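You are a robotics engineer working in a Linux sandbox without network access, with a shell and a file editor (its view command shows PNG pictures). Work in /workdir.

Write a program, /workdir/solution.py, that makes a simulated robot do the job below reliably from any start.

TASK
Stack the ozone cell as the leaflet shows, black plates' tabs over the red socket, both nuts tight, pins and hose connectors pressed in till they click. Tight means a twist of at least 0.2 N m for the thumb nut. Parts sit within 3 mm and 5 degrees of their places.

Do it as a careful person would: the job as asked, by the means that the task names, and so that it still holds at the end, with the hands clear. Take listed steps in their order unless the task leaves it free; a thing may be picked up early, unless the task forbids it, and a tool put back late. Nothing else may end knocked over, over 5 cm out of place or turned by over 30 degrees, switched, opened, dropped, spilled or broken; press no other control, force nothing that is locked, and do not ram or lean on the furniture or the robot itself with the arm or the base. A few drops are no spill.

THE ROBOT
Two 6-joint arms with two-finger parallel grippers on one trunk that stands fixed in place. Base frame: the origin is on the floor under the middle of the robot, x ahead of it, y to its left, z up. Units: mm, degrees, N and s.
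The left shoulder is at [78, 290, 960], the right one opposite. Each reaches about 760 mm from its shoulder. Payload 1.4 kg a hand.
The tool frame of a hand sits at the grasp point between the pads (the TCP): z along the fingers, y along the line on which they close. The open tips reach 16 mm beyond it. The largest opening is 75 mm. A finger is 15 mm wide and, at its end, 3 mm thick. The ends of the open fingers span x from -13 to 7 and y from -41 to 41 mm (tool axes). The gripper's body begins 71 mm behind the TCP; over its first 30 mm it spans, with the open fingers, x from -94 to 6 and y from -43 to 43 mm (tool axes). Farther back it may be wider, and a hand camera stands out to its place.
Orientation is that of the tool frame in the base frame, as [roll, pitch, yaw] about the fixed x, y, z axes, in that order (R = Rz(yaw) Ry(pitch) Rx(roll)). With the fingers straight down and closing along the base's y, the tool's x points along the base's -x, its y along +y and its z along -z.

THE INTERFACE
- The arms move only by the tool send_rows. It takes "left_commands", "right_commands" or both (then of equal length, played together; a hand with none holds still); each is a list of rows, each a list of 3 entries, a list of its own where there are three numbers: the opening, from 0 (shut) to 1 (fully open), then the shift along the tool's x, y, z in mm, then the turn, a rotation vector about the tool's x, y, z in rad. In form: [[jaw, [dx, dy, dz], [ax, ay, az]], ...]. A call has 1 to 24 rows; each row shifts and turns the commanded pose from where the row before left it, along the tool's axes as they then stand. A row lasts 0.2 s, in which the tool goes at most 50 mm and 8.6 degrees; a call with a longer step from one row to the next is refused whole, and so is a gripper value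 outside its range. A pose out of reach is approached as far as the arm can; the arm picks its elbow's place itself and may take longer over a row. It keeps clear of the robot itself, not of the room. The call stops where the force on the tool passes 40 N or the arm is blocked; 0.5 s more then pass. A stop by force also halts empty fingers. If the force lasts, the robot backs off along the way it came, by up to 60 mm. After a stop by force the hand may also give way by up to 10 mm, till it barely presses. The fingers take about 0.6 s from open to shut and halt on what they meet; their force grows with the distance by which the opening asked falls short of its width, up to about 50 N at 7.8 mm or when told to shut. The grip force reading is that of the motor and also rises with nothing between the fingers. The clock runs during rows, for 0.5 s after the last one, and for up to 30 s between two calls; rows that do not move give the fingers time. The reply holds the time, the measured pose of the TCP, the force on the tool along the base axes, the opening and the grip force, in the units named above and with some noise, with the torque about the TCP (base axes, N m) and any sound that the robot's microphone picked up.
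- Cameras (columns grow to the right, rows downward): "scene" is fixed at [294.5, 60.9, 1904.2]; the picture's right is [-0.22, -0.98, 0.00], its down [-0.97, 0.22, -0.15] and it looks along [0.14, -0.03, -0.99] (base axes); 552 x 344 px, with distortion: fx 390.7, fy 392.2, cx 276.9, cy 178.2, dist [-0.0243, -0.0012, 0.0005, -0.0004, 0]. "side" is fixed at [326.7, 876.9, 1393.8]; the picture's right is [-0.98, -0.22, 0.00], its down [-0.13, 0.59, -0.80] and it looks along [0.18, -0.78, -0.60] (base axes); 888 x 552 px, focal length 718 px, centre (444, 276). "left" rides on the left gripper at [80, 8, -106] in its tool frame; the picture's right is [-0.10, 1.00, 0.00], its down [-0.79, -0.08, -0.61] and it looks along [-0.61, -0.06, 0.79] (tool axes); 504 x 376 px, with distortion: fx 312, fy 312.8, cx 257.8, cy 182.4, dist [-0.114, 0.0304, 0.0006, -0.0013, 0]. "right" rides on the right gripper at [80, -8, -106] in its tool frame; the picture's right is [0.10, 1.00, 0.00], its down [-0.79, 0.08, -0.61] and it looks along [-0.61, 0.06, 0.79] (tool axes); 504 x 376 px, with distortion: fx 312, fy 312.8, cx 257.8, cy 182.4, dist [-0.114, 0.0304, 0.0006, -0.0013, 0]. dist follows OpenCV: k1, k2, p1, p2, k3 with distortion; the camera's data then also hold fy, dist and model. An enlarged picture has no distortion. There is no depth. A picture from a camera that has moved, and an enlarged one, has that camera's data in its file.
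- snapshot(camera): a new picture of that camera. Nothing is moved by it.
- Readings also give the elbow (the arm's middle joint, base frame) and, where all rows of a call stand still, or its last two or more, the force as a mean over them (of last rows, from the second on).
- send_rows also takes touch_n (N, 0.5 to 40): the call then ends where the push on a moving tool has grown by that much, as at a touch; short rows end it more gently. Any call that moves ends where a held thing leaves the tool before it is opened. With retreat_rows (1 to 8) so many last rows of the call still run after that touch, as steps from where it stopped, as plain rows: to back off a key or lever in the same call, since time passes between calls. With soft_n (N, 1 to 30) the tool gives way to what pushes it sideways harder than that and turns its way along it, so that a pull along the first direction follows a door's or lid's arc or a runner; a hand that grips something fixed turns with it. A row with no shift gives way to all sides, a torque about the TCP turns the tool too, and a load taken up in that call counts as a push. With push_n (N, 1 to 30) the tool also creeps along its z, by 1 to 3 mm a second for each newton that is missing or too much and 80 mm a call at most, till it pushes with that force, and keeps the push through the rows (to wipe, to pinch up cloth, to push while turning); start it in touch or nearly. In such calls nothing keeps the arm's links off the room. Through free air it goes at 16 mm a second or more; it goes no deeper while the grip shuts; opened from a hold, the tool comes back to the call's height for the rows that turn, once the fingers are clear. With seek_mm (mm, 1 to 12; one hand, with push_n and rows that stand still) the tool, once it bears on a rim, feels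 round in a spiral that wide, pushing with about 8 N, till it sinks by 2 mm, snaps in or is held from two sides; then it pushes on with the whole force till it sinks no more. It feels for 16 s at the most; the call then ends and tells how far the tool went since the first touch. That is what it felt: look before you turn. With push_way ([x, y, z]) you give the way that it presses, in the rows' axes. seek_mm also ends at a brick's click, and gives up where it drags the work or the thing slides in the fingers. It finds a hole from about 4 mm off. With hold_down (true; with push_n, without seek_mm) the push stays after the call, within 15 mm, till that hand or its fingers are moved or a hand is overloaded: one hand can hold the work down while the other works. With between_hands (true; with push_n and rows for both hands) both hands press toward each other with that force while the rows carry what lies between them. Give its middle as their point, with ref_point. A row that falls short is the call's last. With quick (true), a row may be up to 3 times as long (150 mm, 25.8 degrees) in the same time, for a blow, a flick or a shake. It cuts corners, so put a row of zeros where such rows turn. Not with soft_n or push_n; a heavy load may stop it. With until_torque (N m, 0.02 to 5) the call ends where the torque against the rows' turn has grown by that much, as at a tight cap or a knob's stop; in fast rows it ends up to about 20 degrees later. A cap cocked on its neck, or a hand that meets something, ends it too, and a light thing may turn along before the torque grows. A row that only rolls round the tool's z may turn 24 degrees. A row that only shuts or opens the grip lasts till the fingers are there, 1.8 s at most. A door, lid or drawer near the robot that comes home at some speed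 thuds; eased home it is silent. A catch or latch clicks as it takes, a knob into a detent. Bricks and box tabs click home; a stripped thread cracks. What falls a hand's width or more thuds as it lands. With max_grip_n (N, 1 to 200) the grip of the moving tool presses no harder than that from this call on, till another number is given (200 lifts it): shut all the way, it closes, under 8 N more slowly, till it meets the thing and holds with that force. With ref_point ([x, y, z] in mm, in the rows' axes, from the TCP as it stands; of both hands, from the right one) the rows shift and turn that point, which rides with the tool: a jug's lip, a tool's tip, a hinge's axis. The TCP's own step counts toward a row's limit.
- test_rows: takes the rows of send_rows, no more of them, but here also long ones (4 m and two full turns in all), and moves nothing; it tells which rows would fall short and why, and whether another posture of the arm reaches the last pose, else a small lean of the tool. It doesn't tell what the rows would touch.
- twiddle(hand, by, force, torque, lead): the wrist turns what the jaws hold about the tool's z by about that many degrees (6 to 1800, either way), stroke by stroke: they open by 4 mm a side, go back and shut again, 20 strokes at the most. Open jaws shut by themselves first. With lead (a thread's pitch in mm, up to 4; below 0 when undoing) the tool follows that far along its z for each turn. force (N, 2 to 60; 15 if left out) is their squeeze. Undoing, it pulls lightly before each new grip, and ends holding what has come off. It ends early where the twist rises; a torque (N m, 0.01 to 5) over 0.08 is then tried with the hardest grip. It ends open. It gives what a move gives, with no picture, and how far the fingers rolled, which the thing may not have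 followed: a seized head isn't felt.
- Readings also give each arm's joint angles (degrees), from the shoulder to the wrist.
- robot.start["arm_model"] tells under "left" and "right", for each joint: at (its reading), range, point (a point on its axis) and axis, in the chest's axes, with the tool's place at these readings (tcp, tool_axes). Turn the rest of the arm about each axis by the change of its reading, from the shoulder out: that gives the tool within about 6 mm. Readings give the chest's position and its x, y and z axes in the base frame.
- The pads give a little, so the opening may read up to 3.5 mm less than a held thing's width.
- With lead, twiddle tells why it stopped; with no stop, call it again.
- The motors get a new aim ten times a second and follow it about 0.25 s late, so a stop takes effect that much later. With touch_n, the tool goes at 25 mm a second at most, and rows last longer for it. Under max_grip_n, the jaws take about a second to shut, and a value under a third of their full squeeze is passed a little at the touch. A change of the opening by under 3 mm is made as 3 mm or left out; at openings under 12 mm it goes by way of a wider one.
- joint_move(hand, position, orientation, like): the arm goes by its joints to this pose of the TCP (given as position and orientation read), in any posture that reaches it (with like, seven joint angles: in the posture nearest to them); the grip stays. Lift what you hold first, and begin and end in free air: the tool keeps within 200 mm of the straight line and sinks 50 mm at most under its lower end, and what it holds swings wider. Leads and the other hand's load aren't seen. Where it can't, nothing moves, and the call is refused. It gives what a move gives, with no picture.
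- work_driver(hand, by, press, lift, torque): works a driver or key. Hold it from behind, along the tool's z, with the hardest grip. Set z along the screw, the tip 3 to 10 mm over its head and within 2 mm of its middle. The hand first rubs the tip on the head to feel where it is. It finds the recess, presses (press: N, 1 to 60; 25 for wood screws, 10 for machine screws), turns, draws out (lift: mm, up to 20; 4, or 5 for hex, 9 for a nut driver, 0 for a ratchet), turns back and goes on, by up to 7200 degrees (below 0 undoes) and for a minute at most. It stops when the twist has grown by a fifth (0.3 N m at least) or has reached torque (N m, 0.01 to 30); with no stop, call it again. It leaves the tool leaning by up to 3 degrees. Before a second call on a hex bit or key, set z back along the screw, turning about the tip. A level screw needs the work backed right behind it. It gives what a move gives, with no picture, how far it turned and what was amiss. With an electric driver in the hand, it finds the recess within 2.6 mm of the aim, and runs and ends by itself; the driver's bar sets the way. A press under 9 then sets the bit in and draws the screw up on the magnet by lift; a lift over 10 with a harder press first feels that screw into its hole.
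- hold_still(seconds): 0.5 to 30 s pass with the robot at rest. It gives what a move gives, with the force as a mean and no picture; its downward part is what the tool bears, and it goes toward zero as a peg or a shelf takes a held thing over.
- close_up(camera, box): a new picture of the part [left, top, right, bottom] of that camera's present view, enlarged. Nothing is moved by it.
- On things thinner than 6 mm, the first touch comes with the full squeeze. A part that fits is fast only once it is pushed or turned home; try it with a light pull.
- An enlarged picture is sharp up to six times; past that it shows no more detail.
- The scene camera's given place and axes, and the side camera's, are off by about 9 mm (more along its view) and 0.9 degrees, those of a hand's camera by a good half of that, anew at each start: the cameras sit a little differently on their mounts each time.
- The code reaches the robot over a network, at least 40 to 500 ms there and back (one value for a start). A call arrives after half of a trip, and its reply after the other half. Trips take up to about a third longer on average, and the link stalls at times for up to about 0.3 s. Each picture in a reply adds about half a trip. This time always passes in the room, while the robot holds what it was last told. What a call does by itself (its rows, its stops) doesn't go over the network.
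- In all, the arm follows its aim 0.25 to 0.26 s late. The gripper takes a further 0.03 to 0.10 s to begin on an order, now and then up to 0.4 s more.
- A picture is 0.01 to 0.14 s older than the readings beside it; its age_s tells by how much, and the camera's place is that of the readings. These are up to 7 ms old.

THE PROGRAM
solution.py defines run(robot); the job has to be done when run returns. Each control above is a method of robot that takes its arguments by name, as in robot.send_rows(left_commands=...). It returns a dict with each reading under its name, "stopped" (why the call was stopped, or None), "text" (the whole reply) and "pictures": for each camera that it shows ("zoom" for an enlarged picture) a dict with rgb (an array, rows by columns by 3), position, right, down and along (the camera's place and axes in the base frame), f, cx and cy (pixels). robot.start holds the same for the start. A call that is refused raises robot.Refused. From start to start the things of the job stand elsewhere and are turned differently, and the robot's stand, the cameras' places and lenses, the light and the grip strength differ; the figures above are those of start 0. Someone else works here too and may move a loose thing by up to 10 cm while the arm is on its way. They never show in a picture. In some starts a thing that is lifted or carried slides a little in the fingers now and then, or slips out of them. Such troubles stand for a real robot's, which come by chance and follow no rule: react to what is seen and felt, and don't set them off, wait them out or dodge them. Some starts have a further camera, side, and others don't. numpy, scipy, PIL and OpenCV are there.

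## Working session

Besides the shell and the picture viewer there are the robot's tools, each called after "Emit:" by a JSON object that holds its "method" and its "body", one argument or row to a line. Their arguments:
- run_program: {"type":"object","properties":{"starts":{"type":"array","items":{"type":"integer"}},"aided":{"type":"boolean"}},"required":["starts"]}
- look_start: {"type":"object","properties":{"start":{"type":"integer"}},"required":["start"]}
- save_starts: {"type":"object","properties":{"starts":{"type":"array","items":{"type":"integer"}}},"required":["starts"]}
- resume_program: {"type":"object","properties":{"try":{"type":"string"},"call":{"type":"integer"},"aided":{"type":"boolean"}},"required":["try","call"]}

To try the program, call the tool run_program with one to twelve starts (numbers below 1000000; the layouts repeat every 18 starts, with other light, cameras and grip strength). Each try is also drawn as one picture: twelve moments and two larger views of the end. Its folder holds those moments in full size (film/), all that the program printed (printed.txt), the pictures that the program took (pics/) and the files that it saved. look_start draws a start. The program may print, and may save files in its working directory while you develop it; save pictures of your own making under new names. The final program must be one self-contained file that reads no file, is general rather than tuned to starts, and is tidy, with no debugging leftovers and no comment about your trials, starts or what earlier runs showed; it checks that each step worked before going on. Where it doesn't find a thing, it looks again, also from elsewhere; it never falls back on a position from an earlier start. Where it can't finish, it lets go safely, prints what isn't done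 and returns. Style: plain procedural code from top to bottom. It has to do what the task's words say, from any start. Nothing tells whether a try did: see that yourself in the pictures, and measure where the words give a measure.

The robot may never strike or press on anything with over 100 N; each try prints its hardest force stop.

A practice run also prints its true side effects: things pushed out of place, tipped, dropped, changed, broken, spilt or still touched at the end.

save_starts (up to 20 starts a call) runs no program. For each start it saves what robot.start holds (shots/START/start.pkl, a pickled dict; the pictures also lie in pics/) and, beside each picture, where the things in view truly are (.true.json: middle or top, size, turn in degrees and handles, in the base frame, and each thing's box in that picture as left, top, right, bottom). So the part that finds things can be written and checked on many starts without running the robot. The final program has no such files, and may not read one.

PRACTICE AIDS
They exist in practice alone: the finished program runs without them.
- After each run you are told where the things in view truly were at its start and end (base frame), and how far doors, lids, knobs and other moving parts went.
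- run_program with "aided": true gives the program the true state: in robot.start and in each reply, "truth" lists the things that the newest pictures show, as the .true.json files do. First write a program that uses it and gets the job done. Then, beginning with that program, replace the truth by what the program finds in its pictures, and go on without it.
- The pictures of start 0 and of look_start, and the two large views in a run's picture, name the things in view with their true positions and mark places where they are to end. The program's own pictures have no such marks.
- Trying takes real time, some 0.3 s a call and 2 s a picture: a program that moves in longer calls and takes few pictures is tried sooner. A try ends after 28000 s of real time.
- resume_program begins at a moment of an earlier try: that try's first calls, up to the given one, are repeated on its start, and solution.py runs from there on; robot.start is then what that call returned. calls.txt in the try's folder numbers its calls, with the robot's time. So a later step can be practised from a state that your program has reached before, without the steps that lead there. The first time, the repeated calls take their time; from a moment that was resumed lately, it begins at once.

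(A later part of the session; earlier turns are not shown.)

```bash
cd /workdir && cat src/70_handling.py
```

```text
# ---------------------------------------------------------------- getting about

def travel(hand, q):
    """Go to these joints, rising as far as it takes to pass over everything, and swinging out round the robot's body."""
    arm, maps = ARM[hand], height_maps()
    if arm['adrift']:
        aim_anew(hand)
    P, tips = hand_points(hand, width(hand))
    if arm['held'] is not None:
        P = np.r_[P, apply(arm['held']['grip'], points_of(arm['held']['shape']))]
    heights = np.array([forward(hand, end)[2, 3] for end in (arm['q'], q)])
    for swing in rad([0, 20, 40]):
        for lift in (0, 20, 40, 60, 80, 100, 130, 160, 200, 250):
            up, over = (risen(hand, end, dz) for end, dz in zip((arm['q'], q), np.maximum(heights.min() + lift - heights, 0)))
            share = np.linspace(0, 1, int(deg(np.abs(over - up).max() + 2 * swing) / 1.5) + 2)
            way = up + np.outer(share, over - up)
            way[:, 0] += SIDE[hand] * swing * np.sin(np.pi * share)
            if headroom(maps, np.array([true_pose(hand, step) for step in way]), P, np.zeros(len(P), bool))[1].min() > 6:
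                break
        if passable(hand, [*way[np.linspace(0, len(way) - 1, 20).astype(int)], q]):
            break
    else:
        raise Trouble(f'the {hand} arm finds no way past the body')
    path = []
    for a, b in ((arm['q'], up), (over, q)):
        path.append([*np.linspace(a, b, int(norm((forward(hand, a) - forward(hand, b))[:3, 3]) / 22) + 2)[1:], b])
    play(hand, path[0] + list(way[::4]) * bool(swing) + [over] + path[1] + [q])


def park(hand, swing=75):
    """Fold an arm away to its side."""
    q = rad([swing * SIDE[hand], -5, 105, 80, 0, 0])
    if np.abs(ARM[hand]['q'] - q).max() > 0.01:
        travel(hand, q)


def parked(hand):
    return ARM[hand]['q'][0] * SIDE[hand] > rad(70)


def use(hand):
    if not parked(OTHER[hand]):
        park(OTHER[hand])


def viewpoints(hand, target, distance=230):
    """Tool poses from which the hand's camera has the target in full view, the easiest first."""
    maps, way = height_maps(), bearing(hand, target)
    sight = ARM[hand]['mount'][:3, :3] @ unit(np.array([0, -0.15, 1]))
    Ts = []
    for lean in range(0, 61, 15):
        for roll in range(-90, 91, 30):
            R = downward(way + rad(roll), rad(lean), way)
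            if (R @ sight)[2] < -0.55:
                Ts.append(pose(R, target - R @ (ARM[hand]['mount'][:3, 3] + sight * distance)))
    Ts = np.array(Ts)
    cost = strain(hand, Ts) + 40 * (Ts[:, :3, :3] @ sight)[:, 2]
    cost[headroom(maps, Ts, *hand_points(hand, 75))[1] < 25] = np.inf
    return [Ts[i] for i in np.argsort(cost) if np.isfinite(cost[i])]


def learn_arm(hand):
    """Look at the rack and the base from several sides, which tells how the arm truly lies."""
    use(hand)
    jaws(hand, 75)
    base = things('base')[0]['T']
    rack = min(things('rack'), key=lambda r: reach_to(hand, r['T'][:3, 3]))['T']
    targets = [apply(rack, [0, 0, 17]), apply(rack, [0, 0, 17]), apply(base, [0, 0, 30]), apply(base, [0, 0, 30])]
    before = S['x'].copy(), S['P'].copy(), [t['T'] for t in THINGS]
    S['lessons'] = S.get('lessons', 0) + 1
    found, last = [], None
    for k, target in enumerate(targets[::-1] if S['lessons'] > 2 else targets):
        views = viewpoints(hand, target, 230 if found else 280)[:8]
        if not views:
            continue
        last = views[0] if k % 2 == 0 or last is None else min(views, key=lambda T: T[:3, 0] @ last[:3, 0])
        travel(hand, joints_for(hand, last))
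        pic = photo(hand)
        if found or get_bearings(pic):
            found += [t['kind'] for t in observe_all(pic)]
        dbg('learn', hand, len(found), deg(offsets(hand)), pic=pic)
    if len(found) < 3 or 'base' not in found and reach_to(hand, base[:3, 3]) < 650:
        S['x'], S['P'] = before[:2]
        for thing, T in zip(THINGS, before[2]):
            thing['T'] = T
        raise Trouble(f'the {hand} camera does not find the parts')
    ARM[hand]['learnt'] = True


# ---------------------------------------------------------------- taking a part

def least_share(thing):
    """The share of its edges that shows of a part at the least."""
    return (0.4 if thing['kind'] == 'connector' else 0.47) - 0.04 * S['ease']


def search_wide(pic, thing):
    """Look for a thing farther from where it is expected, and allow that the arm is farther off than it was."""
    loosen(thing, np.r_[8, 8, 0, 0, 0, rad(6)])
    drift = ARM[pic['hand']]['slot'] + np.arange(6, 12)
    S['P'][drift, drift] += (3 * DRIFT_SD) ** 2
    T, J = expected(pic, thing)
    starts = likely_poses(pic, thing['shape'], T, J @ S['P'] @ J.T + fit_spread(thing, T), 6) if in_view(pic, thing) else []
    start = max([None] + starts, key=lambda start: locate(pic, thing, start)[0])
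    return observe(pic, thing, 1.2 * least_share(thing), start)


def look_at(hand, thing):
    """Find a resting thing from where the hand is."""
    pic = photo(hand)
    observe_all(pic, but=thing)
    if thing['kind'] not in FLAT:
        pic = photo(hand, middle_of(thing['kind'], thing['T']), 130 if thing['kind'] in PINS else 110)
    found = observe(pic, thing, least_share(thing)) or search_wide(pic, thing)
    dbg('look', thing['kind'], S['last fit'][1:], thing['T'][:3, 3], pic=pic)
    if not found:
        thing['state'] = 'lost'
        raise Trouble(f'the {thing["kind"]} is not where it was')


def settled(thing, T):
    """The pose T, moved straight up or down till the part rests on what is under it."""
    P = apply(T, points_of(thing['shape'], 5))
    return raised(T, (height_under(height_maps(thing), 0, P) - P[:, 2]).max())


def ways_of_lying(kind, T):
    """Poses that a part found from above may truly have, each with the spread of its height and tilt."""
    x, y, _ = middle_of(kind, T)
    if kind in FLAT:
        level = [flat(x, y, z, yaw_of(T)) for z in (TABLE, TABLE + 17)]
        tilts = [pose(rotm(rad(v)), (0, 0, 9)) for v in ([0, 0, 0], [0, 8, 0], [0, -8, 0], [16, 0, 0], [-16, 0, 0])]
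        return [(U, RESTING) for U in level] + [(U @ tilt, ASLANT) for U in level for tilt in tilts]
    if kind in PLUGS and abs(T[2, 2]) < 0.7:
        turns = np.arctan2(T[1, 2], T[0, 2]) + np.array([0, np.pi][:1 + (kind == 'connector')])
        ways = [(flat(x, y, TABLE, a) @ pose(p=(9 * (kind in PINS), 0, 0)) @ lying(kind), RESTING) for a in turns]
        return ways + [(U, ASLANT) for U in [T, end_for_end(T)][:len(turns)]]
    return [(T, RESTING), (T, ASLANT)] + [(T @ pose(rx(np.pi), (0, 0, 16)), RESTING)] * (kind == 'nut')


def inspect(thing, place=None):
    """Look closely at a part to see just how it lies, which may be in its place; False where it is not found."""
    kind, target = thing['kind'], middle_of(thing['kind'], thing['T'])
    thing['doubtful'] = False
    views = [(hand, T) for hand in sorted(SIDE, key=lambda h: reach_to(h, target)) for T in viewpoints(hand, target, 200)[:1]]
    if not views:
        return True
    hand, view = views[0]
    use(hand)
    jaws(hand, 75)
    travel(hand, joints_for(hand, view))
    pic = photo(hand)
    observe_all(pic, but=thing)
    if kind not in FLAT:
        pic = photo(hand, target, 130)
    before, ways = thing['T'], ways_of_lying(kind, thing['T'])
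    if kind == 'connector':
        ways += [(T, ASLANT) for T in connector_poses(pic, thing)]
    if place is not None and norm((place[:3, 3] - target)[:2]) < 60:
        ways.append((place, RESTING if kind in (*FLAT, 'bush') else ASLANT))
    fits = []
    for T, resting in ways:
        set_pose(thing, T, 8, 9, resting)
        share, seen, H = locate(pic, thing)
        fits.append((share - 0.06 * (resting is ASLANT), share, T, resting, seen, H))
    _, share, T, resting, seen, H = max(fits, key=lambda f: f[0])
    set_pose(thing, T, 8, 9, resting)
    if share > least_share(thing):
        absorb(pic, thing, seen, H / 2)
    else:
        thing.update(T=before, state='lost')
    dbg('inspect', kind, [f[0] for f in fits], thing['T'][:3, 3], thing['T'][:3, 2], pic=pic)
    return thing['state'] != 'lost'


def slips_of(thing):
    """Ways in which a part may have slid or turned between the fingers."""
    slides = [pose(p=ry(a) @ [r, 0, 0]) for r in (3, 7) for a in np.arange(6) * np.pi / 3]
    if thing['kind'] in PINS:
        return [pose(p=thing['grip'][:3, 2] * r) for r in (3, -3, 7, -7)]
    rolls = [pose(rx(rad(a))) for a in (-12, 12) if thing['kind'] == 'gasket']
    return rolls + [pose(ry(rad(a))) for a in (-8, 8, -18, 18)] + slides


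def measure(pic, thing, slips, good):
    """Find how a part sits in the fingers, trying these slips till a good share of its edges fits; True where it shows."""
    set_screens(pic, thing)
    T0, J = expected(pic, thing)
    prior = np.linalg.inv(J @ S['P'] @ J.T + fit_spread(thing, T0))
    best = (0.0,)
    for slip in [np.eye(4)] + slips:
        start = T0 @ inv(thing['grip']) @ slip @ thing['grip']
        T, share, count, H = fit(pic, thing['shape'], start, prior, spans=(9, 6, 4, 3, 2, 1.5, 1.5), T0=T0)
        miss = twist(inv(T0) @ T)
        best = max(best, (share * (count > 20) - 0.01 * miss @ prior @ miss, share, T, H), key=lambda b: b[0])
        if best[0] > good:
            break
    G = thing['grip']
    if best[0] > 0.4:
        absorb(pic, thing, best[2], best[3] / 2)
        thing['share'] = best[1]
    dbg('held', thing['kind'], best[:2], count, twist(thing['grip'] @ inv(G)) * [1, 1, 1, 57, 57, 57], width(thing['hand']))
    return best[0] > 0.4


def off_pads(T):
    """The steepest way up that lies in the plane of the pads, per mm of height."""
    way = UP - T[:3, 1] * T[2, 1]
    return way / way[2]


def lower_onto(hand, T, height, points, tolerance=1.5):
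    """Bring the tool down to T from so high over it; gives how far above T it ends."""
    hover(hand, shifted(T, off_pads(T) * (height - 3)), 3, points, tolerance, tries=4)
    line(hand, shifted(T, off_pads(T) * 5), 3)
    line(hand, raised(T, max(T[2, 3] + 5 - tool(hand)[2, 3], 0)), 2)
    for _ in range(4):
        short = tool(hand)[2, 3] - T[2, 3]
        if short < 0.8 or S['reply'][hand + '_force'][2] > 5:
            break
        sink(hand, min(short + 0.3, 6), 1)
    return tool(hand)[2, 3] - T[2, 3]


def can_take(thing, hand, g):
    T = (thing['T'] @ g['G'])[None]
    room = headroom(height_maps(thing), T, *hand_points(hand, g['opening'], g['across']))[0, 0]
    return room > -2.5 and np.isfinite(strain(hand, T)[0])


def take(thing, move):
    """Grip a part; False, with nothing touched, where it turns out to lie so differently that the move needs planning anew."""
    hand, g = move['hand'], move['grip']
    arm, planned = ARM[hand], thing['T'] @ g['G']
    use(hand)
    jaws(hand, g['opening'])
    top = apply(thing['T'], points_of(thing['shape']))[:, 2].max()
    tips = np.concatenate([finger(PAD[:2], side, g['opening']) for side in (-1, 1)])
    height = top - apply(planned, tips)[:, 2].min() + 4
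    travel(hand, risen(hand, joints_for(hand, shifted(planned, (off_pads(planned) - UP) * height)), height + 25))
    look_at(hand, thing)
    T = thing['T'] @ g['G']
    if norm((T - planned)[:3, 3]) > 4 and thing['state'] == 'loose' and not can_take(thing, hand, g):
        return False
    short = lower_onto(hand, T, height, tips)
    dbg('down', short, (tool(hand) - T)[:3, 3], S['reply'][hand + '_force'])
    if short > 3:
        raise Trouble(f'the fingers do not get down beside the {thing["kind"]}')
    grip = inv(tool(hand)) @ thing['T']
    held = jaws(hand, 0)
    if not 0.6 * g['across'] < held < g['across'] + 3:
        raise Trouble(f'the fingers missed the {thing["kind"]}')
    grip[1, 3] = inv(g['G'])[1, 3]
    thing.update(grip=grip, hand=hand, state='held', across=held, share=1.0, move=move)
    set_pose(thing, thing['T'], 0.5, 0.5)
    arm['held'] = thing
    if move['final']:
        spot = move['spot']
        move['place'] = spot['on host'] @ inv(spot['T']) @ same_way(thing['kind'], spot['T'], spot['T'] @ move['turned'] @ grip)
    return True


def lift(hand):
    rise(hand, 12, 3)
    rise(hand, 35 if ARM[hand]['held']['kind'] in PINS else 20)
    still_held(hand)


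def still_held(hand):
    if width(hand) < 0.7 * ARM[hand]['held']['across']:
        raise Trouble(f'the {ARM[hand]["held"]["kind"]} has slipped out')


def let_go(hand, opening, T, state):
    """Open the fingers; the part is expected to come to rest at T."""
    thing = ARM[hand]['held']
    jaws(hand, opening)
    set_pose(thing, T, 1.0 if state == 'set' else 4.0, 1.0 if state == 'set' else 4.0)
    thing['state'], ARM[hand]['held'] = state, None


def same_way(kind, T, like):
    """Of the poses that are all one for this part, that nearest to the pose like."""
    return max(T @ turns_of(kind), key=lambda U: np.trace(U[:3, :3].T @ like[:3, :3]))


def lay_down(move):
    hand, g = move['hand'], move['grip']
    thing = ARM[hand]['held']
    T = raised(move['spot']['T'] @ move['turned'], move['drop'] + 0.5)
    travel(hand, risen(hand, joints_for(hand, T), 30))
    still_held(hand)
    look_at_work(hand, True)
    place = same_way(thing['kind'], move['spot']['T'], T @ thing['grip'])
    T = raised(T, raised(place, move['drop'] + 0.5)[2, 3] - (T @ thing['grip'])[2, 3])
    lower_onto(hand, T, 14, np.zeros((1, 3)), 2.5)
    lying = tool(hand) @ thing['grip']
    let_go(hand, g['opening'], pose(place[:3, :3], np.r_[lying[:2, 3], place[2, 3]]), 'loose')
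    if abs(T[2, 1]) > 0.2:
        line(hand, shifted(T, off_pads(T) * 18), 4)
    rise(hand, 30, 5)


def put_aside(hand):
    """Lay what a hand holds on a free place where it is easy to reach."""
    thing = ARM[hand]['held']
    maps, g = height_maps(thing), dict(thing['move']['grip'], G=inv(thing['grip']))
    moves = []
    for spot in spare_spots(thing, maps):
        cost, turned, drop = (v[0] for v in rate(hand, thing['kind'], [g], spot, maps, False))
        moves.append((cost + spot['cost'] + abs(reach_to(hand, spot['T'][:3, 3]) - 400) / 5,
                      {'hand': hand, 'grip': g, 'spot': spot, 'turned': turned, 'drop': drop}))
    lay_down(min(moves, key=lambda m: m[0])[1])


def drag(thing, move):
    """Hook the fingertips behind a flat part and draw it nearer."""
    hand = move['hand']
    use(hand)
    jaws(hand, move['opening'])
    travel(hand, risen(hand, joints_for(hand, thing['T'] @ move['hook']), 45))
    look_at(hand, thing)
    T = raised(thing['T'] @ move['hook'], -1.5)
    hover(hand, T, 12, np.zeros((1, 3)), 2.0, tries=4)
    sink(hand, tool(hand)[2, 3] - T[2, 3])
    way, length = unit(move['shift']), norm(move['shift']) + 8
    for d in np.r_[13, 20, np.linspace(30, length, int(length / 22) + 1)]:
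        goal = shifted(T, way * d)
        line(hand, goal, 4)
        dbg('drag', d, (tool(hand) - goal)[:3, 3], S['reply'][hand + '_force'])
        retrim(hand, 0.8, rad(4))
    drawn = (tool(hand) - T)[:3, 3] @ way - 8
    ARM[hand]['trim'] /= 2
    line(hand, shifted(aim(hand), UP * 8 - way * 8), 4)
    ARM[hand]['trim'] = np.zeros(6)
    rise(hand, 30)
    set_pose(thing, shifted(thing['T'], way * drawn), 6, 4)
```

```bash
cd /workdir && cat src/75_fitting.py src/77_plugs.py
```

```text
# ---------------------------------------------------------------- putting parts in their places

LEDGE_Z = 77.0


def base_pose():
    return things('base')[0]['T']


def height_of(T):
    return (inv(base_pose()) @ T)[2, 3]


def held_height(hand):
    return height_of(tool(hand) @ ARM[hand]['held']['grip'])


def place_for(move):
    return move['spot']['host']['T'] @ move['place']


def tool_over(move, z, dx=0.0, dy=0.0, turn=0.0):
    """The tool pose that holds the part over its place at height z, shifted along the base's axes and turned."""
    T = place_for(move)
    T = shifted(T, base_pose()[:3, :3] @ [dx, dy, z - height_of(T)]) @ pose(rz(turn))
    return T @ inv(ARM[move['hand']]['held']['grip'])


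def look_at_work(hand, slipped=False):
    """Find the base and the part in the fingers; True where the part shows."""
    thing = ARM[hand]['held']
    loosen(thing, np.r_[0.4, 0.1, 0.4, rad([0.3, 1, 0.3])])
    if slipped:
        loosen(thing, [3, 0.7, 3, 0.15 if thing['kind'] == 'gasket' else 0.03, 0.1, 0.02])
    pic = photo(hand)
    seen = observe_all(pic)
    dbg('base', [t['kind'] for t in seen], S['last fit'][1:], deg(offsets(hand)), pic=pic)
    motion_of(thing)
    if thing['kind'] in PINS and slipped:
        pic = photo(hand, thing['T'][:3, 3], 40)
        measure(pic, thing, [pose(ry(rad(a))) for a in np.arange(-12, 12.1, 2)], 1.0)
        dbg('tip', pic=pic)
    if thing['kind'] not in FLAT:
        pic = photo(hand, middle_of(thing['kind'], thing['T']), 105 if thing['kind'] in PINS else 70)
    found = measure(pic, thing, slips_of(thing) * slipped, min(0.9, thing['share'] - 0.04))
    dbg('near', pic=pic)
    return found


def view_of_place(move, z):
    """A tool pose near the one over the place from which the camera sees the base past the part."""
    hand, over = move['hand'], tool_over(move, z)
    if ARM[hand]['held']['kind'] in FLAT:
        return ([T for T in (tool_over(move, z, 0, dy) for dy in (50, -50)) if np.isfinite(strain(hand, T))] + [over])[0]
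    mount, maps = ARM[hand]['mount'], height_maps()
    back = -unit((over @ mount)[:3, 2] * [1, 1, 0])
    target = apply(base_pose(), [0.6 * (inv(base_pose()) @ place_for(move))[0, 3], 0, 60])
    excess = max(deg(np.arcsin(-over[2, 0])) - 30, 0)
    ways = [(d, up, a) for d in range(0, 151, 30) for up in (0, 25) for a in np.arange(0, excess + 1, 10)]
    views = np.array([shifted(over @ pose(ry(rad(a))), back * d + UP * up) for d, up, a in ways])
    rows = np.array([pixels(ARM[hand]['lens'], apply(inv(T @ mount), target))[1] for T in views])
    room = headroom(maps, views, *hand_points(hand, width(hand)))[1]
    cost = np.maximum(70 - rows, 0) + np.array(ways) @ [0.07, 0.04, -0.5] + strain(hand, views) / 5 + 1000 * (room < 5)
    return views[cost.argmin()]


def bring_over(move, z):
    """Carry the held part to height z over its place, and look at both on the way."""
    hand = move['hand']
    thing = ARM[hand]['held']
    view = view_of_place(move, z)
    travel(hand, joints_for(hand, view))
    hover(hand, view, 0, np.zeros((1, 3)), 99, tries=1)
    still_held(hand)
    if not look_at_work(hand, True):
        raise Trouble(f'the {thing["kind"]} does not show in the fingers')
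    if thing['kind'] not in FLAT:
        line(hand, tool_over(move, z), 15)


def off_place(move, q):
    """How far the held part is from its place along the base's x and y, at these joint readings."""
    T = true_pose(move['hand'], q) @ ARM[move['hand']]['held']['grip']
    return (T - place_for(move))[:3, 3] @ base_pose()[:3, :2]


def likeliest(move, misses, capture):
    """Where to try next, by the spread of the estimate and by the tries that bore on a rim."""
    host = move['spot']['host']
    J = motion_of(ARM[move['hand']]['held']) - carried(motion_of(host), (place_for(move) - host['T'])[:3, 3])
    J = base_pose()[:3, :2].T @ J[:3]
    sight = (tool(move['hand']) @ ARM[move['hand']]['mount'])[:3, 2] @ base_pose()[:3, :2]
    spread = J @ S['P'] @ J.T + 0.6 * np.eye(2) + 2.0 * np.outer(sight, sight)
    grid = np.mgrid[-7:7.1:0.25, -7:7.1:0.25].transpose(1, 2, 0)
    chance = (1 + (grid @ np.linalg.inv(spread) * grid).sum(-1) / 4) ** -3
    for q in misses:
        chance *= 1 - 0.9 * np.exp(-(norm(grid - off_place(move, q), axis=-1) / capture) ** 4)
    return grid.reshape(-1, 2)[cv2.GaussianBlur(chance, (0, 0), 2.4 * capture).argmax()]


def push_on(move, forces):
    """Press the held part down harder and harder and follow it as it sinks, till it snaps in."""
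    hand = move['hand']
    tip, offset = ARM[hand]['held']['grip'][:3, 3], off_place(move, read_joints(hand))
    try:
        for force in [*forces, 0]:
            force *= not S['snapped']
            bear_down(hand, joints_for(hand, tool_over(move, held_height(hand), *offset)), force, tip)
            dbg('push', force, where(hand))
            if force == 0:
                break
    except Stopped:
        still_held(hand)


def enter(move, mouth, depth, capture, forces=()):
    """Lower the held part by depth past the height mouth, trying round about where it bears on a rim."""
    hand = move['hand']
    thing = ARM[hand]['held']
    large = thing['kind'] in FLAT
    points = apply(thing['grip'], [[-STUD_X, 0, 0], [STUD_X, 0, 0]] if large else [[0, 0, 0]])
    misses = []
    for k in range(12):
        dx, dy = likeliest(move, misses, capture)
        miss = hover(hand, tool_over(move, mouth, dx, dy), 7 if large else 5, points, 0.5 if large else 0.35)
        if miss < 3:
            sink(hand, held_height(hand) - mouth + (4 if forces else depth + 6))
            dbg('land', k, dx, dy, miss, where(hand), width(hand))
            misses.append(read_joints(hand))
            start = held_height(hand) if forces else mouth
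            if forces:
                push_on(move, forces)
            still_held(hand)
            if forces and S['snapped'] or held_height(hand) < max(start, mouth - 3) - depth:
                return
            if large or k % 3 == 0:
                look_at_work(hand, large or k > 0 and not forces)
            if not large:
                absorb_touch(thing, mouth)
            dbg('  at', where(hand))
            play(hand, [swung(hand, joints_for(hand, tool_over(move, mouth)), 8)] * 3, pace=0.3)
        if miss >= 3 or forces and k % 4 == 3:
            dbg('anew', k, miss)
            ARM[hand]['adrift'] = True
            rise(hand, 25)
            bring_over(move, STUD_Z + 18)
    raise Trouble(f'the {thing["kind"]} does not go into its place')


def over_the_studs(move):
    """Thread a flat part or a bush over the studs and let it go on the stack."""
    hand = move['hand']
    thing = ARM[hand]['held']
    bring_over(move, STUD_Z + 18)
    enter(move, STUD_Z, 6, 1.4)
    shifts = [(0, 0, 0), (0, 3, 0), (0, -3, 0), (3, 0, 0), (-3, 0, 0), (0, 0, 2), (0, 0, -2)]
    for dx, dy, turn in shifts + [(dx * 1.7, dy * 1.7, turn * 1.7) for dx, dy, turn in shifts]:
        line(hand, tool_over(move, LEDGE_Z + 5, dx, dy, rad(turn)), 4)
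        line(hand, tool_over(move, max(LEDGE_Z - 12, move['place'][2, 3]), dx, dy, rad(turn)), 4)
        dbg('ledge', dx, dy, turn, held_height(hand), S['reply'][hand + '_force'])
        if held_height(hand) < LEDGE_Z - 3:
            break
        if dy:
            look_at_work(hand, True)
    else:
        raise Trouble(f'the {thing["kind"]} sticks on the studs')
    line(hand, tool_over(move, move['place'][2, 3] + move['drop'] + 1), 4)
    dbg('low', move['place'][2, 3], held_height(hand), S['reply'][hand + '_force'], width(hand))
    let_go(hand, move['grip']['opening'], base_pose() @ move['place'], 'set')
    rise(hand, 40)
    pic = photo(hand)
    observe_all(pic)
    set_pose(thing, thing['T'], 1.5, 1.5, np.r_[4, rad([3, 3])])
    share = observe(pic, thing)
    dbg('set', share, twist(inv(base_pose() @ move['place']) @ thing['T']) * [1, 1, 1, 57, 57, 57], pic=pic)


# ---------------------------------------------------------------- the thumb nuts

NUT_START, NUT_END, NUT_OPENING = 84.0, 78.0, 42.0
TIGHT = 0.2


def onto_the_thread(move):
    """Slip a nut over its stud, down to where its thread begins."""
    hand = move['hand']
    bring_over(move, STUD_Z + 14)
    enter(move, STUD_Z, 4, 1.1)
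    line(hand, tool_over(move, NUT_START - 4), 3)
    dbg('low', held_height(hand), S['reply'][hand + '_force'])
    let_go(hand, NUT_OPENING, base_pose() @ flat(*move['place'][:2, 3], NUT_START), 'set')
    rise(hand, 30)


def longest_stroke(nut):
    """The hand, the grip and the turn of the longest easy clockwise stroke."""
    maps, turns, best = height_maps(nut), turns_of('nut'), (-np.inf,)
    for hand in SIDE:
        for lean in range(-30, 41, 5):
            G = turns @ grip([0, 0, 11], 0, lean, 0, 26, 9.5, 0)['G']
            Ts = nut['T'] @ G
            easy = (strain(hand, Ts) < 12) & (headroom(maps, Ts, *hand_points(hand, NUT_OPENING))[0] > 5)
            for j in range(len(turns)):
                n = min(int(np.argmin(np.roll(easy[::-1], j + 1))) - 1, 12)
                best = max(best, (n - abs(lean) / 6, hand, G[j], rad(15 * n)), key=lambda b: b[0])
    if best[3] < rad(40):
        raise Trouble('there is no room to turn the nut')
    return best[1:]


def turn_to(hand, nut, G, start, end, step, **options):
    """Turn the hand about the nut's axis, clockwise from one angle to another."""
    angles = np.r_[np.linspace(start, end, int(abs(end - start) / step) + 2)[1:], end]
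    play(hand, [joints_for(hand, nut['T'] @ pose(rz(-a)) @ G) for a in angles], **options)


def turned_by(hand, nut, G):
    return np.pi / 2 - wrap(yaw_of(inv(nut['T']) @ tool(hand) @ inv(G)) + np.pi / 2)


def twisted(hand, nut, G, start, end, step, torque):
    """Turn the nut on; True where it stops the hand with this torque."""
    try:
        turn_to(hand, nut, G, start, end, step, until_torque=torque)
    except Stopped as stop:
        if 'torque' not in str(stop):
            raise
        return True
    return False


def screw_down(nut):
    """Turn a nut stroke by stroke till it is tight."""
    hand, G, stroke = longest_stroke(nut)
    use(hand)
    jaws(hand, NUT_OPENING)
    travel(hand, risen(hand, joints_for(hand, nut['T'] @ G), 40))
    observe_all(photo(hand))
    lower_onto(hand, nut['T'] @ G, 25, np.zeros((1, 3)))
    stops = 0
    for _ in range(int(8 * 2 * np.pi / stroke)):
        if not 21 < jaws(hand, 0) < 29:
            raise Trouble('the fingers missed the nut')
        height = height_of(nut['T'])
        # The aim lies a little low, which presses the nut onto its thread.
        low = dict(nut, T=raised(nut['T'], -3))
        stopped = twisted(hand, low, G, 0, stroke, rad(6.5 if height > NUT_END + 1 else 4.5), 1.5 * TIGHT)
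        stops = stops + 1 if stopped else 0
        done = turned_by(hand, nut, G)
        # Where the fingers slip before twice the twist is reached, three stops in a row will do.
        tight = stopped and done < stroke - rad(10) and twisted(hand, low, G, done, min(done + rad(35), stroke), rad(1.5), 2 * TIGHT)
        done = turned_by(hand, nut, G)
        dbg('stroke', height, deg(done), stops, tight, S['reply'][hand + '_moment'][2])
        nut['T'] = raised(nut['T'], -min(done / (2 * np.pi), max(height - NUT_END, 0)))
        turn_to(hand, nut, G, done, done, 1)
        jaws(hand, NUT_OPENING)
        if (tight or stops > 2) and height < NUT_END + 2.5:
            rise(hand, 35)
            unsettle(0.5, 0.5)
            return
        turn_to(hand, nut, G, done, 0, rad(6.5))
        retrim(hand, 0.5)
    raise Trouble('the nut does not get tight')
# ---------------------------------------------------------------- pins and hose connectors

TAB_Z = {'red pin': 44.5, 'black pin': 51.3}
PRESS = (4, 8, 11, 14, 17, 20, 23, 26, 29)


def lean_of(hand):
    return deg(np.arccos(-tool(hand)[2, 2]))


def peck(move, high, low, enough, forces=()):
    """Dip the held part from one height to another, round about its place, till it gets below enough."""
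    hand = move['hand']
    about = [heading(a)[:2] * r for r in (1.5, 3) for a in rad([0, 120, 240, 180, 300, 60])]
    for dx, dy in [(0, 0), (0, 0)] + about:
        if held_height(hand) < enough:
            break
        line(hand, tool_over(move, high, dx, dy), 3)
        dbg(' up', dx, dy, where(hand))
        line(hand, tool_over(move, low, dx, dy), 2)
        dbg('peck', where(hand), true_of(hand))
        if forces and held_height(hand) > enough:
            push_on(move, forces)
        still_held(hand)
    return held_height(hand) < enough


def leave_plug(move):
    """Let go of a plug that is home or stands in its hole."""
    hand = move['hand']
    thing = ARM[hand]['held']
    T = place_for(move)
    T = raised(T, home_height(move) + (0 if S['snapped'] else 1 if thing['kind'] in PINS else 3) - height_of(T))
    let_go(hand, move['grip']['opening'], T, 'set' if S['snapped'] else 'standing')
    unsettle(1.0, 0.3)
    rise(hand, 40, 5)
    dbg('left', S['snapped'], T[:3, 3], true_of(hand, thing))


def home_height(move):
    return SOCKET_Z - 12 if ARM[move['hand']]['held']['kind'] in PINS else height_of(move['spot']['host']['T']) + 4


def plug_in(move):
    """Put a pin or a connector into its hole. A hand that leans far cannot press hard and leaves it standing there."""
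    hand = move['hand']
    thing = ARM[hand]['held']
    bring_over(move, STUD_Z + 12)
    dbg('over', where(hand), true_of(hand))
    upright = lean_of(hand) < 37
    if thing['kind'] in PINS:
        enter(move, TAB_Z[thing['kind']], 4, 2.8)
        if not peck(move, TAB_Z[thing['kind']] - 3, SOCKET_Z - 2, SOCKET_Z + 3):
            raise Trouble('the pin does not pass the tabs')
        if not peck(move, SOCKET_Z + 4, SOCKET_Z - 10, SOCKET_Z - 3.5, (4, 7)):
            raise Trouble('the pin does not find its socket')
    else:
        enter(move, home_height(move) + 14, 3.5, 1.2, (3, 6, 8))
    if not S['snapped']:
        push_on(move, PRESS if upright else PRESS[:3] if thing['kind'] in PINS else (6, 10, 12, 14))
    leave_plug(move)


def press_home(thing, goal):
    """Take a plug that stands in its hole with an upright hand and press it in."""
    grips, maps = grips_for('standing ' + thing['kind']), height_maps(thing)
    options = []
    for hand in SIDE:
        cost, G, _ = rate(hand, thing['kind'], grips, spot_at(thing['T'], 30), maps, True)
        options += [(c + g['cost'], hand, dict(g, G=turned)) for c, g, turned in zip(cost, grips, G)]
    cost, hand, g = min(options, key=lambda o: o[0])
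    if np.isinf(cost):
        raise Trouble(f'no hand can press the {thing["kind"]} home')
    move = {'hand': hand, 'grip': g, 'spot': goal, 'turned': inv(goal['T']) @ thing['T'] @ g['G'], 'final': True, 'stands': True}
    dbg('press', thing['kind'], cost, move=(thing, dict(move, drop=0)))
    set_pose(thing, thing['T'], 1.5, 1.0, np.r_[2, rad([1, 1])])
    take(thing, move)
    dbg('gripped', where(hand), true_of(hand))
    push_on(move, PRESS)
    leave_plug(move)
    if thing['state'] != 'set':
        raise Trouble(f'the {thing["kind"]} has not clicked')
```

```bash
cd /workdir && cat src/50_seeing.py
```

```text
# ---------------------------------------------------------------- keeping track of arms, cameras and things

# One Kalman filter holds the error of the overhead camera, each arm's fixed joint offsets, the part
# of them that changes with posture, its shoulder's shift, and each thing's pose (in base axes).
FIXED_SD = rad([1, 1.2, 1.5, 4, 3, 4])
DRIFT_SD = rad([0.2, 0.3, 0.3, 0.35, 0.35, 0.35])
PLAY_SD = rad([0.1, 0.05, 0.05, 0.06, 0.06, 0.1])
FIT_SD = np.r_[0.2, 0.2, 0.4, rad([0.25, 0.2, 0.12])]
RESTING, ASLANT = np.r_[0.4, rad([0.3, 0.3])], np.r_[5, rad([7, 7])]
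OCCLUDERS = [[[7, 0, 17.5], [-10, 0, 17.5], [8.5, 3.5, 16], [-10, 3.5, 16], [9, 7.5, -14], [9, 0, -14],
              [-29, 0, -14], [-29, 7.5, -14]],
             [[9, 7.5, -14], [9, 0, -14], [-29, 0, -14], [-29, 7.5, -14], [9, 27, -56], [9, 0, -56],
              [-60, 0, -56], [-60, 27, -56]],
             [[9, 27, -56], [9, 0, -56], [-60, 0, -56], [-60, 27, -56], [9, 40, -75], [-95, 40, -69],
              [-95, 0, -69], [9, 0, -75]]]


def new_slot(sd):
    slot = len(S['x'])
    S['x'], S['P'] = np.r_[S['x'], np.zeros(len(sd))], np.pad(S['P'], (0, len(sd)))
    S['P'][slot:, slot:] = np.diag(np.square(sd))
    return slot


def set_pose(thing, T, shift, turn=5.0, resting=RESTING):
    """Start afresh with a thing's pose, known to within shift mm and turn degrees."""
    i = slice(thing['slot'], thing['slot'] + 6)
    S['P'][i, :] = S['P'][:, i] = 0
    S['P'][i, i] = np.diag(np.square(np.r_[shift, shift, resting, rad(turn)]))
    thing['T'] = T


def add_thing(kind, T, shift, turn=5.0):
    thing = {'kind': kind, 'shape': SHAPE[kind], 'slot': new_slot(np.ones(6)), 'state': 'loose', 'doubtful': False,
             'failed': []}
    set_pose(thing, T, shift, turn)
    THINGS.append(thing)
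    return thing


def things(*kinds, state=None):
    return [t for t in THINGS if t['kind'] in kinds and state in (None, t['state'])]


def moved_by(T, x):
    return pose(rotm(x[3:]) @ T[:3, :3], T[:3, 3] + x[:3])


def loosen(thing, sd):
    """A thing may have moved by about this much; a held one in the tool's axes, about the TCP."""
    i = slice(thing['slot'], thing['slot'] + 6)
    S['P'][i, i] += np.diag(np.square(sd))


def unsettle(shift, turn):
    """The base may have slid by about so many mm and degrees, with all that is on it."""
    base = things('base')[0]
    J = np.zeros((len(S['x']), 3))
    for t in [base] + [t for t in THINGS if t['state'] in ('standing', 'set')]:
        J[t['slot'] + np.array([0, 1, 5]), [0, 1, 2]] = 1
        J[t['slot']:t['slot'] + 3, 2] = np.cross(UP, (t['T'] - base['T'])[:3, 3])
    S['P'] += J @ np.diag(np.square([shift, shift, rad(turn)])) @ J.T


def tool_motion(hand, q):
    """The tool's true pose, and its motion per unit of each state."""
    J, slot = np.zeros((6, len(S['x']))), ARM[hand]['slot']
    J[:, slot:slot + 15] = np.c_[np.tile(jacobian(hand, q + offsets(hand)), 2), np.eye(6, 3)]
    return true_pose(hand, q), J


def carried(J, arm):
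    """The same motions, as seen at a point that lies so far from theirs."""
    return np.r_[J[:3] + np.cross(J[3:].T, arm).T, J[3:]]


def camera_of(pic):
    """The camera's true pose, and its motion per unit of each state."""
    if 'hand' not in pic:
        return moved_by(given_pose(pic), S['x'][:6]), np.eye(6, len(S['x']))
    T, J = tool_motion(pic['hand'], pic['q'])
    C = T @ ARM[pic['hand']]['mount']
    return C, carried(J, (C - T)[:3, 3])


def motion_of(thing):
    """A thing's motion per unit of each state; brings a held thing's pose up to date."""
    if thing['state'] != 'held':
        return np.eye(6, len(S['x']), thing['slot'])
    T, J = tool_motion(thing['hand'], read_joints(thing['hand']))
    J[:, thing['slot']:thing['slot'] + 6] = np.kron(np.eye(2), T[:3, :3])
    thing['T'] = T @ thing['grip']
    return carried(J, (thing['T'] - T)[:3, 3])


def expected(pic, thing):
    """A thing's pose in the camera, and how it changes (along its own axes) with the states."""
    own, (C, J) = motion_of(thing), camera_of(pic)
    return inv(C) @ thing['T'], np.kron(np.eye(2), thing['T'][:3, :3].T) @ (own - carried(J, (thing['T'] - C)[:3, 3]))


def fit_spread(thing, T):
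    """Errors of a fit that its edges don't show; a small thing's distance is the least sure."""
    sight = np.r_[inv(T)[:3, 3], 0, 0, 0] * (0.002 if thing['kind'] in ('base', *FLAT) else 0.008)
    return np.diag(FIT_SD ** 2) + np.outer(sight, sight)


def correct(dx):
    S['x'] = S['x'] + dx
    for t in THINGS:
        step = dx[t['slot']:t['slot'] + 6]
        if t['state'] == 'held':
            t['grip'] = pose(rotm(step[3:]), step[:3]) @ t['grip']
        else:
            t['T'] = moved_by(t['T'], step)


def absorb(pic, thing, seen, H):
    """Correct all states by a thing's pose as fitted in a picture, with information H."""
    H = np.linalg.solve(np.eye(6) + H @ fit_spread(thing, seen), H)
    dx = np.zeros(len(S['x']))
    for _ in range(3):
        T, J = expected(pic, thing)
        K = S['P'] @ J.T @ np.linalg.solve(np.eye(6) + H @ J @ S['P'] @ J.T, H)
        step = K @ (twist(inv(T) @ seen) + J @ dx) - dx
        correct(step)
        dx += step
    P = S['P'] - K @ J @ S['P']
    S['P'] = (P + P.T) / 2


def absorb_touch(thing, z):
    """Correct all states by knowing that a held thing rests so high over the base."""
    base = things('base')[0]
    J = motion_of(thing)[2] - motion_of(base)[2]
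    miss = z - (inv(base['T']) @ thing['T'])[2, 3]
    if abs(miss) < 3:
        K = S['P'] @ J / (J @ S['P'] @ J + 0.4 ** 2)
        correct(K * miss)
        S['P'] -= np.outer(K, J @ S['P'])


def age(hand, q):
    """Let the changing part of an arm's offsets fade with the way it has gone since its last picture."""
    arm = ARM[hand]
    way = norm(q - arm['seen at'])
    keep = np.exp(-way / rad(40))
    i = slice(arm['slot'] + 6, arm['slot'] + 12)
    S['x'][i] *= keep
    S['P'][i, :] *= keep
    S['P'][:, i] *= keep
    S['P'][i, i] += np.diag((1 - keep ** 2) * DRIFT_SD ** 2 + min(1.0, way / rad(0.5)) * PLAY_SD ** 2)
    arm['seen at'] = q


def photo(hand, centre=None, span=None):
    """A picture from a hand; with a centre, enlarged to about span mm round that point."""
    arm = ARM[hand]
    if centre is None:
        pic = call_camera('snapshot', camera=hand)
    else:
        c = apply(inv(tool(hand) @ arm['mount']), centre)
        h, w = arm['lens']['rgb'].shape[:2]
        half = np.array([w, h]) / 2 * np.clip(span * arm['lens']['f'] / max(c[2], 30) / h, 0.25, 0.9)
        mid = np.clip(pixels(arm['lens'], c), half, [w, h] - half)
        pic = call_camera('close_up', camera=hand, box=[int(v) for v in np.r_[mid - half, mid + half]])
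    pic.update(hand=hand, q=read_joints(hand))
    age(hand, pic['q'])
    back = inv(arm['mount'])
    for side in (-1, 1):
        for corners in OCCLUDERS:
            c = apply(back, finger(corners, side, width(hand)))
            c[:, 2] = np.maximum(c[:, 2], 15)
            hull = cv2.convexHull(pixels(pic, c).clip(-3000, 3000).round().astype(np.int32))
            cv2.fillConvexPoly(pic['free'], hull, 0)
    body = pixels(pic, apply(back, [[x, y, z] for x, z in ((10, -66), (-95, -66), (10, -95)) for y in (-60, 0, 60)]))
    cv2.fillConvexPoly(pic['free'], cv2.convexHull(body.clip(-3000, 3000).round().astype(np.int32)), 0)
    pic['free'] = cv2.erode(pic['free'], np.ones((5, 5), np.uint8))
    return pic


def call_camera(name, **arguments):
    pictures = getattr(S['robot'], name)(**arguments)['pictures']
    return prepared(pictures['zoom' if name == 'close_up' else arguments['camera']])


def set_screens(pic, but):
    """Note which other things may hide edges in this picture."""
    back = inv(camera_of(pic)[0])
    for t in THINGS:
        motion_of(t)
    pic['screens'] = [(t['shape'], back @ t['T']) for t in THINGS
                      if t is not but and t['state'] != 'lost' and norm((t['T'] - but['T'])[:2, 3]) < 200]


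def right_colour(pic, thing, T):
    """Whether a part, fitted at T, has its colour there: gaskets and plates have the same outline."""
    kind = thing['kind']
    if kind not in (*FLAT, 'connector'):
        return True
    c = apply(T, [[x, y, THICK[kind]] for x in range(-66, 67, 12) for y in (-20, 20)] if kind in FLAT else
              circle(0, 0, 6.8, 24, 4)[0])
    uv = pixels(pic, c)
    shows = sample(pic['free'], uv[None])[0] > 0
    for shape, U in pic['screens']:
        shows &= ~hidden(shape, inv(U)[:3, 3], apply(inv(U), c))
    if shows.sum() < 4:
        return True
    red, green, blue = sample(pic['rgb'], uv[None])[0][shows].T + 1.0
    if kind == 'connector':
        return np.percentile(blue / red, 75) > 1.6
    return (np.median(red) > 1.4 * np.median(green)) == (kind == 'gasket')


def locate(pic, thing, start=None):
    """Fit a resting thing near where it is expected: the share of its edges found, its pose and the information."""
    set_screens(pic, thing)
    T0, J = expected(pic, thing)
    spread = J @ S['P'] @ J.T + fit_spread(thing, T0)
    sd = np.sqrt(np.diag(spread))
    T = T0 if start is None else start
    upright = int(np.abs(thing['T'][2, :3]).argmax())
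    level = [k for k in range(3) if k != upright]
    doubt = sd[level].max() + sd[3:][level].max() * (upright == 2) * norm(middle_of(thing['kind'], np.eye(4)))
    if start is None and doubt * pic['f'] / norm(T0[:3, 3]) > 2.5:
        turn = 0 if upright == 2 and len(turns_of(thing['kind'])) > 2 else 2 * int(min(1.5 * deg(sd[3 + upright]), 7))
        T = search(pic, thing['shape'], T0, min(3 * doubt, 35), turn, axes=level, about=upright)[0]
    T, share, count, H = fit(pic, thing['shape'], T, np.linalg.inv(spread), T0=T0)
    miss = twist(inv(T0) @ T)
    dbg_fit = S['last fit'] = (T, share, count, miss @ np.linalg.solve(spread, miss))
    likely = count >= 20 and miss @ np.linalg.solve(spread, miss) < 50
    return share * (likely and right_colour(pic, thing, T)), T, H


def observe(pic, thing, least=0.55, start=None):
    """Correct the states by a resting thing, if at least this share of its edges is found; gives the share."""
    share, T, H = locate(pic, thing, start)
    if share < least:
        return 0.0
    absorb(pic, thing, T, H / 2)
    return share


def in_view(pic, thing):
    set_screens(pic, thing)
    T = expected(pic, thing)[0]
    return norm(T[:3, 3]) < 420 and len(edge_points(pic, thing['shape'], T)[0]) > (60 if thing['kind'] in FLAT else 22)


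def observe_all(pic, but=None):
    """Correct the states by all resting things in a picture, the large ones first; gives those that were found."""
    top = sorted(things(*FLAT, state='set'), key=lambda t: t['T'][2, 3])[-2:]
    resting = things(*FLAT, state='loose') + top + things('base') + things('nut', 'bush', state='loose')
    return [t for t in resting if t is not but and in_view(pic, t) and observe(pic, t, 0.5 if t['kind'] == 'base' and top else 0.7)]


def likely_poses(pic, shape, T, spread, count):
    """Search the four ways in which a spread of the pose T moves a shape most in the picture; gives the best poses."""
    P, uv, n = edge_points(pic, shape, T, 9)
    root = np.linalg.cholesky(spread)
    flow = np.array([(pixels(pic, apply(nudged(T, e / 100), P)) - uv).ravel() * 100 for e in root.T])
    ways, sizes, _ = np.linalg.svd(flow, full_matrices=False)
    steps = 4.5 * np.sqrt(len(P)) / sizes[:4]
    steps *= max(np.prod(6.6 / steps + 1) / 1e6, 1) ** (1 / 3)
    grid = np.array(np.meshgrid(*[np.arange(-(3.3 // s), 3.3 // s + 1) * s for s in steps])).reshape(4, -1).T
    grid = grid[norm(grid, axis=1) < 3.6]
    maps = edge_maps(pic['gx'], pic['gy'], pic['free'], 3)
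    way = np.round(np.arctan2(n[:, 1], n[:, 0]) * 8 / np.pi).astype(int) % 8
    score = []
    for some in np.array_split(grid, len(grid) // 2000 + 1):
        U = (uv + (some @ ways[:, :4].T @ flow).reshape(len(some), -1, 2)).round().astype(int)
        score += list(maps[way, U[..., 1].clip(0, maps.shape[1] - 1), U[..., 0].clip(0, maps.shape[2] - 1)].mean(1))
    score, poses = np.array(score), []
    for _ in range(count):
        best = grid[score.argmax()]
        poses.append(nudged(T, root @ ways[:, :4] @ best))
        score[norm((grid - best) / steps, axis=1) < 2.5] = 0
    return poses


def get_bearings(pic):
    """With the arm's errors still unknown, find all large things in view as one shape. True where that worked."""
    group = [t for t in things('base', *FLAT, state='loose') if in_view(pic, t)]
    if not group:
        return False
    lead = max(group, key=lambda t: len(edge_points(pic, t['shape'], expected(pic, t)[0])[0]))
    shape = [('part', t['shape'], inv(lead['T']) @ t['T']) for t in group]
    T0, J = expected(pic, lead)
    spread = J @ S['P'] @ J.T + fit_spread(lead, T0)
    pic['screens'] = []
    fits = []
    for T in likely_poses(pic, shape, T0, spread, 8):
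        T, share, count, _ = fit(pic, shape, T, np.linalg.inv(spread), spans=(10, 8, 6, 4, 3, 2), T0=T0)
        if all(right_colour(pic, t, T @ part[2]) for t, part in zip(group, shape) if t['kind'] in FLAT):
            fits.append((share ** 2 * count, T))
    return bool(fits) and observe(pic, lead, 0.65, start=max(fits, key=lambda f: f[0])[1]) > 0


def blue_patch(pic, thing):
    """The pixels of the blue patch that is likeliest to be this connector."""
    red, _, blue = cv2.GaussianBlur(pic['rgb'].astype(np.float32) + 10, (0, 0), 1.5).transpose(2, 0, 1)
    tint, back = np.log(blue / red), inv(camera_of(pic)[0])
    mask = (tint > np.percentile(tint, 99.5) * 0.6 + 0.15).astype(np.uint8)
    for other in things('connector'):
        c = apply(back @ other['T'], points_of(other['shape']))
        if other is not thing and other['state'] != 'lost' and c[:, 2].min() > 50:
            cv2.fillConvexPoly(mask, cv2.convexHull(pixels(pic, c).round().astype(np.int32)), 0)
    mask = cv2.morphologyEx(cv2.morphologyEx(mask, cv2.MORPH_OPEN, np.ones((5, 5))), cv2.MORPH_CLOSE, np.ones((11, 11)))
    _, labels, stats, middles = cv2.connectedComponentsWithStats(mask)
    off = norm(middles - pixels(pic, apply(back, middle_of('connector', thing['T']))), axis=1)
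    return np.argwhere(labels == np.argmax(np.r_[0, (stats[:, 4] / (1 + (off / 80) ** 2))[1:]]))[:, ::-1]


def connector_poses(pic, thing):
    """How a connector may lie, at whatever slant: its shape is fitted to its blue patch from several starts."""
    patch, C = blue_patch(pic, thing), camera_of(pic)[0]
    if len(patch) < 200:
        return []
    sight = C[:3, :3] @ unit(np.r_[(patch.mean(0) - [pic['cx'], pic['cy']]) / pic['f'], 1])
    along = C[:3, :2] @ np.linalg.eigh(np.cov(patch.T))[1][:, 1]
    along = unit(along - sight * (along @ sight))
    middle = C[:3, 3] + sight * norm(middle_of('connector', thing['T']) - C[:3, 3])
    set_screens(pic, thing)
    fits = []
    for a in rad([-55, -30, 0, 30, 55, 125, 150, 180, 210, 235]):
        axis = along * np.cos(a) + sight * np.sin(a)
        T = inv(C) @ pose(rz(np.arctan2(axis[1], axis[0])) @ ry(np.arccos(axis[2])), middle - 24 * axis)
        fits.append(fit(pic, thing['shape'], T, [12, 12, 12, 0.35, 0.35, 0.01], spans=(12, 9, 6, 4, 3, 2, 1.5, 1.5)))
    best = C @ max(fits, key=lambda f: f[1] * np.sqrt(f[2]))[0]
    return [best, end_for_end(best)]


def begin(robot):
    S.clear(), ARM.clear(), THINGS.clear()
    S.update(robot=robot, reply=robot.start, snapped=False, ease=0.0, x=np.zeros(0), P=np.zeros((0, 0)))
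    new_slot(np.r_[8, 8, 12, rad([0.8, 0.8, 0.8])])
    for hand, side in SIDE.items():
        lens = robot.start['pictures'][hand]
        q = read_joints(hand)
        mount = pose((inv(reading(hand)) @ given_pose(lens))[:3, :3], [80, 8 * side, -106.5])
        slot = new_slot(np.r_[FIXED_SD, DRIFT_SD, 6, 6, 6])
        # The readings are nearly true in position at a working pose, so the shift mostly undoes the offsets there.
        mix = np.eye(len(S['x']))
        mix[slot + 12:, slot:slot + 6] = -jacobian(hand, rad([0, 35, 90, 55, 0, 0]))[:3]
        S['P'] = mix @ S['P'] @ mix.T
        ARM[hand] = {'slot': slot, 'seen at': q, 'jaw': 1.0, 'held': None, 'learnt': False, 'trim': np.zeros(6),
                     'lens': lens, 'mount': fit_mount(prepared(lens), mount, width(hand))[0]}
        resync(hand)
```

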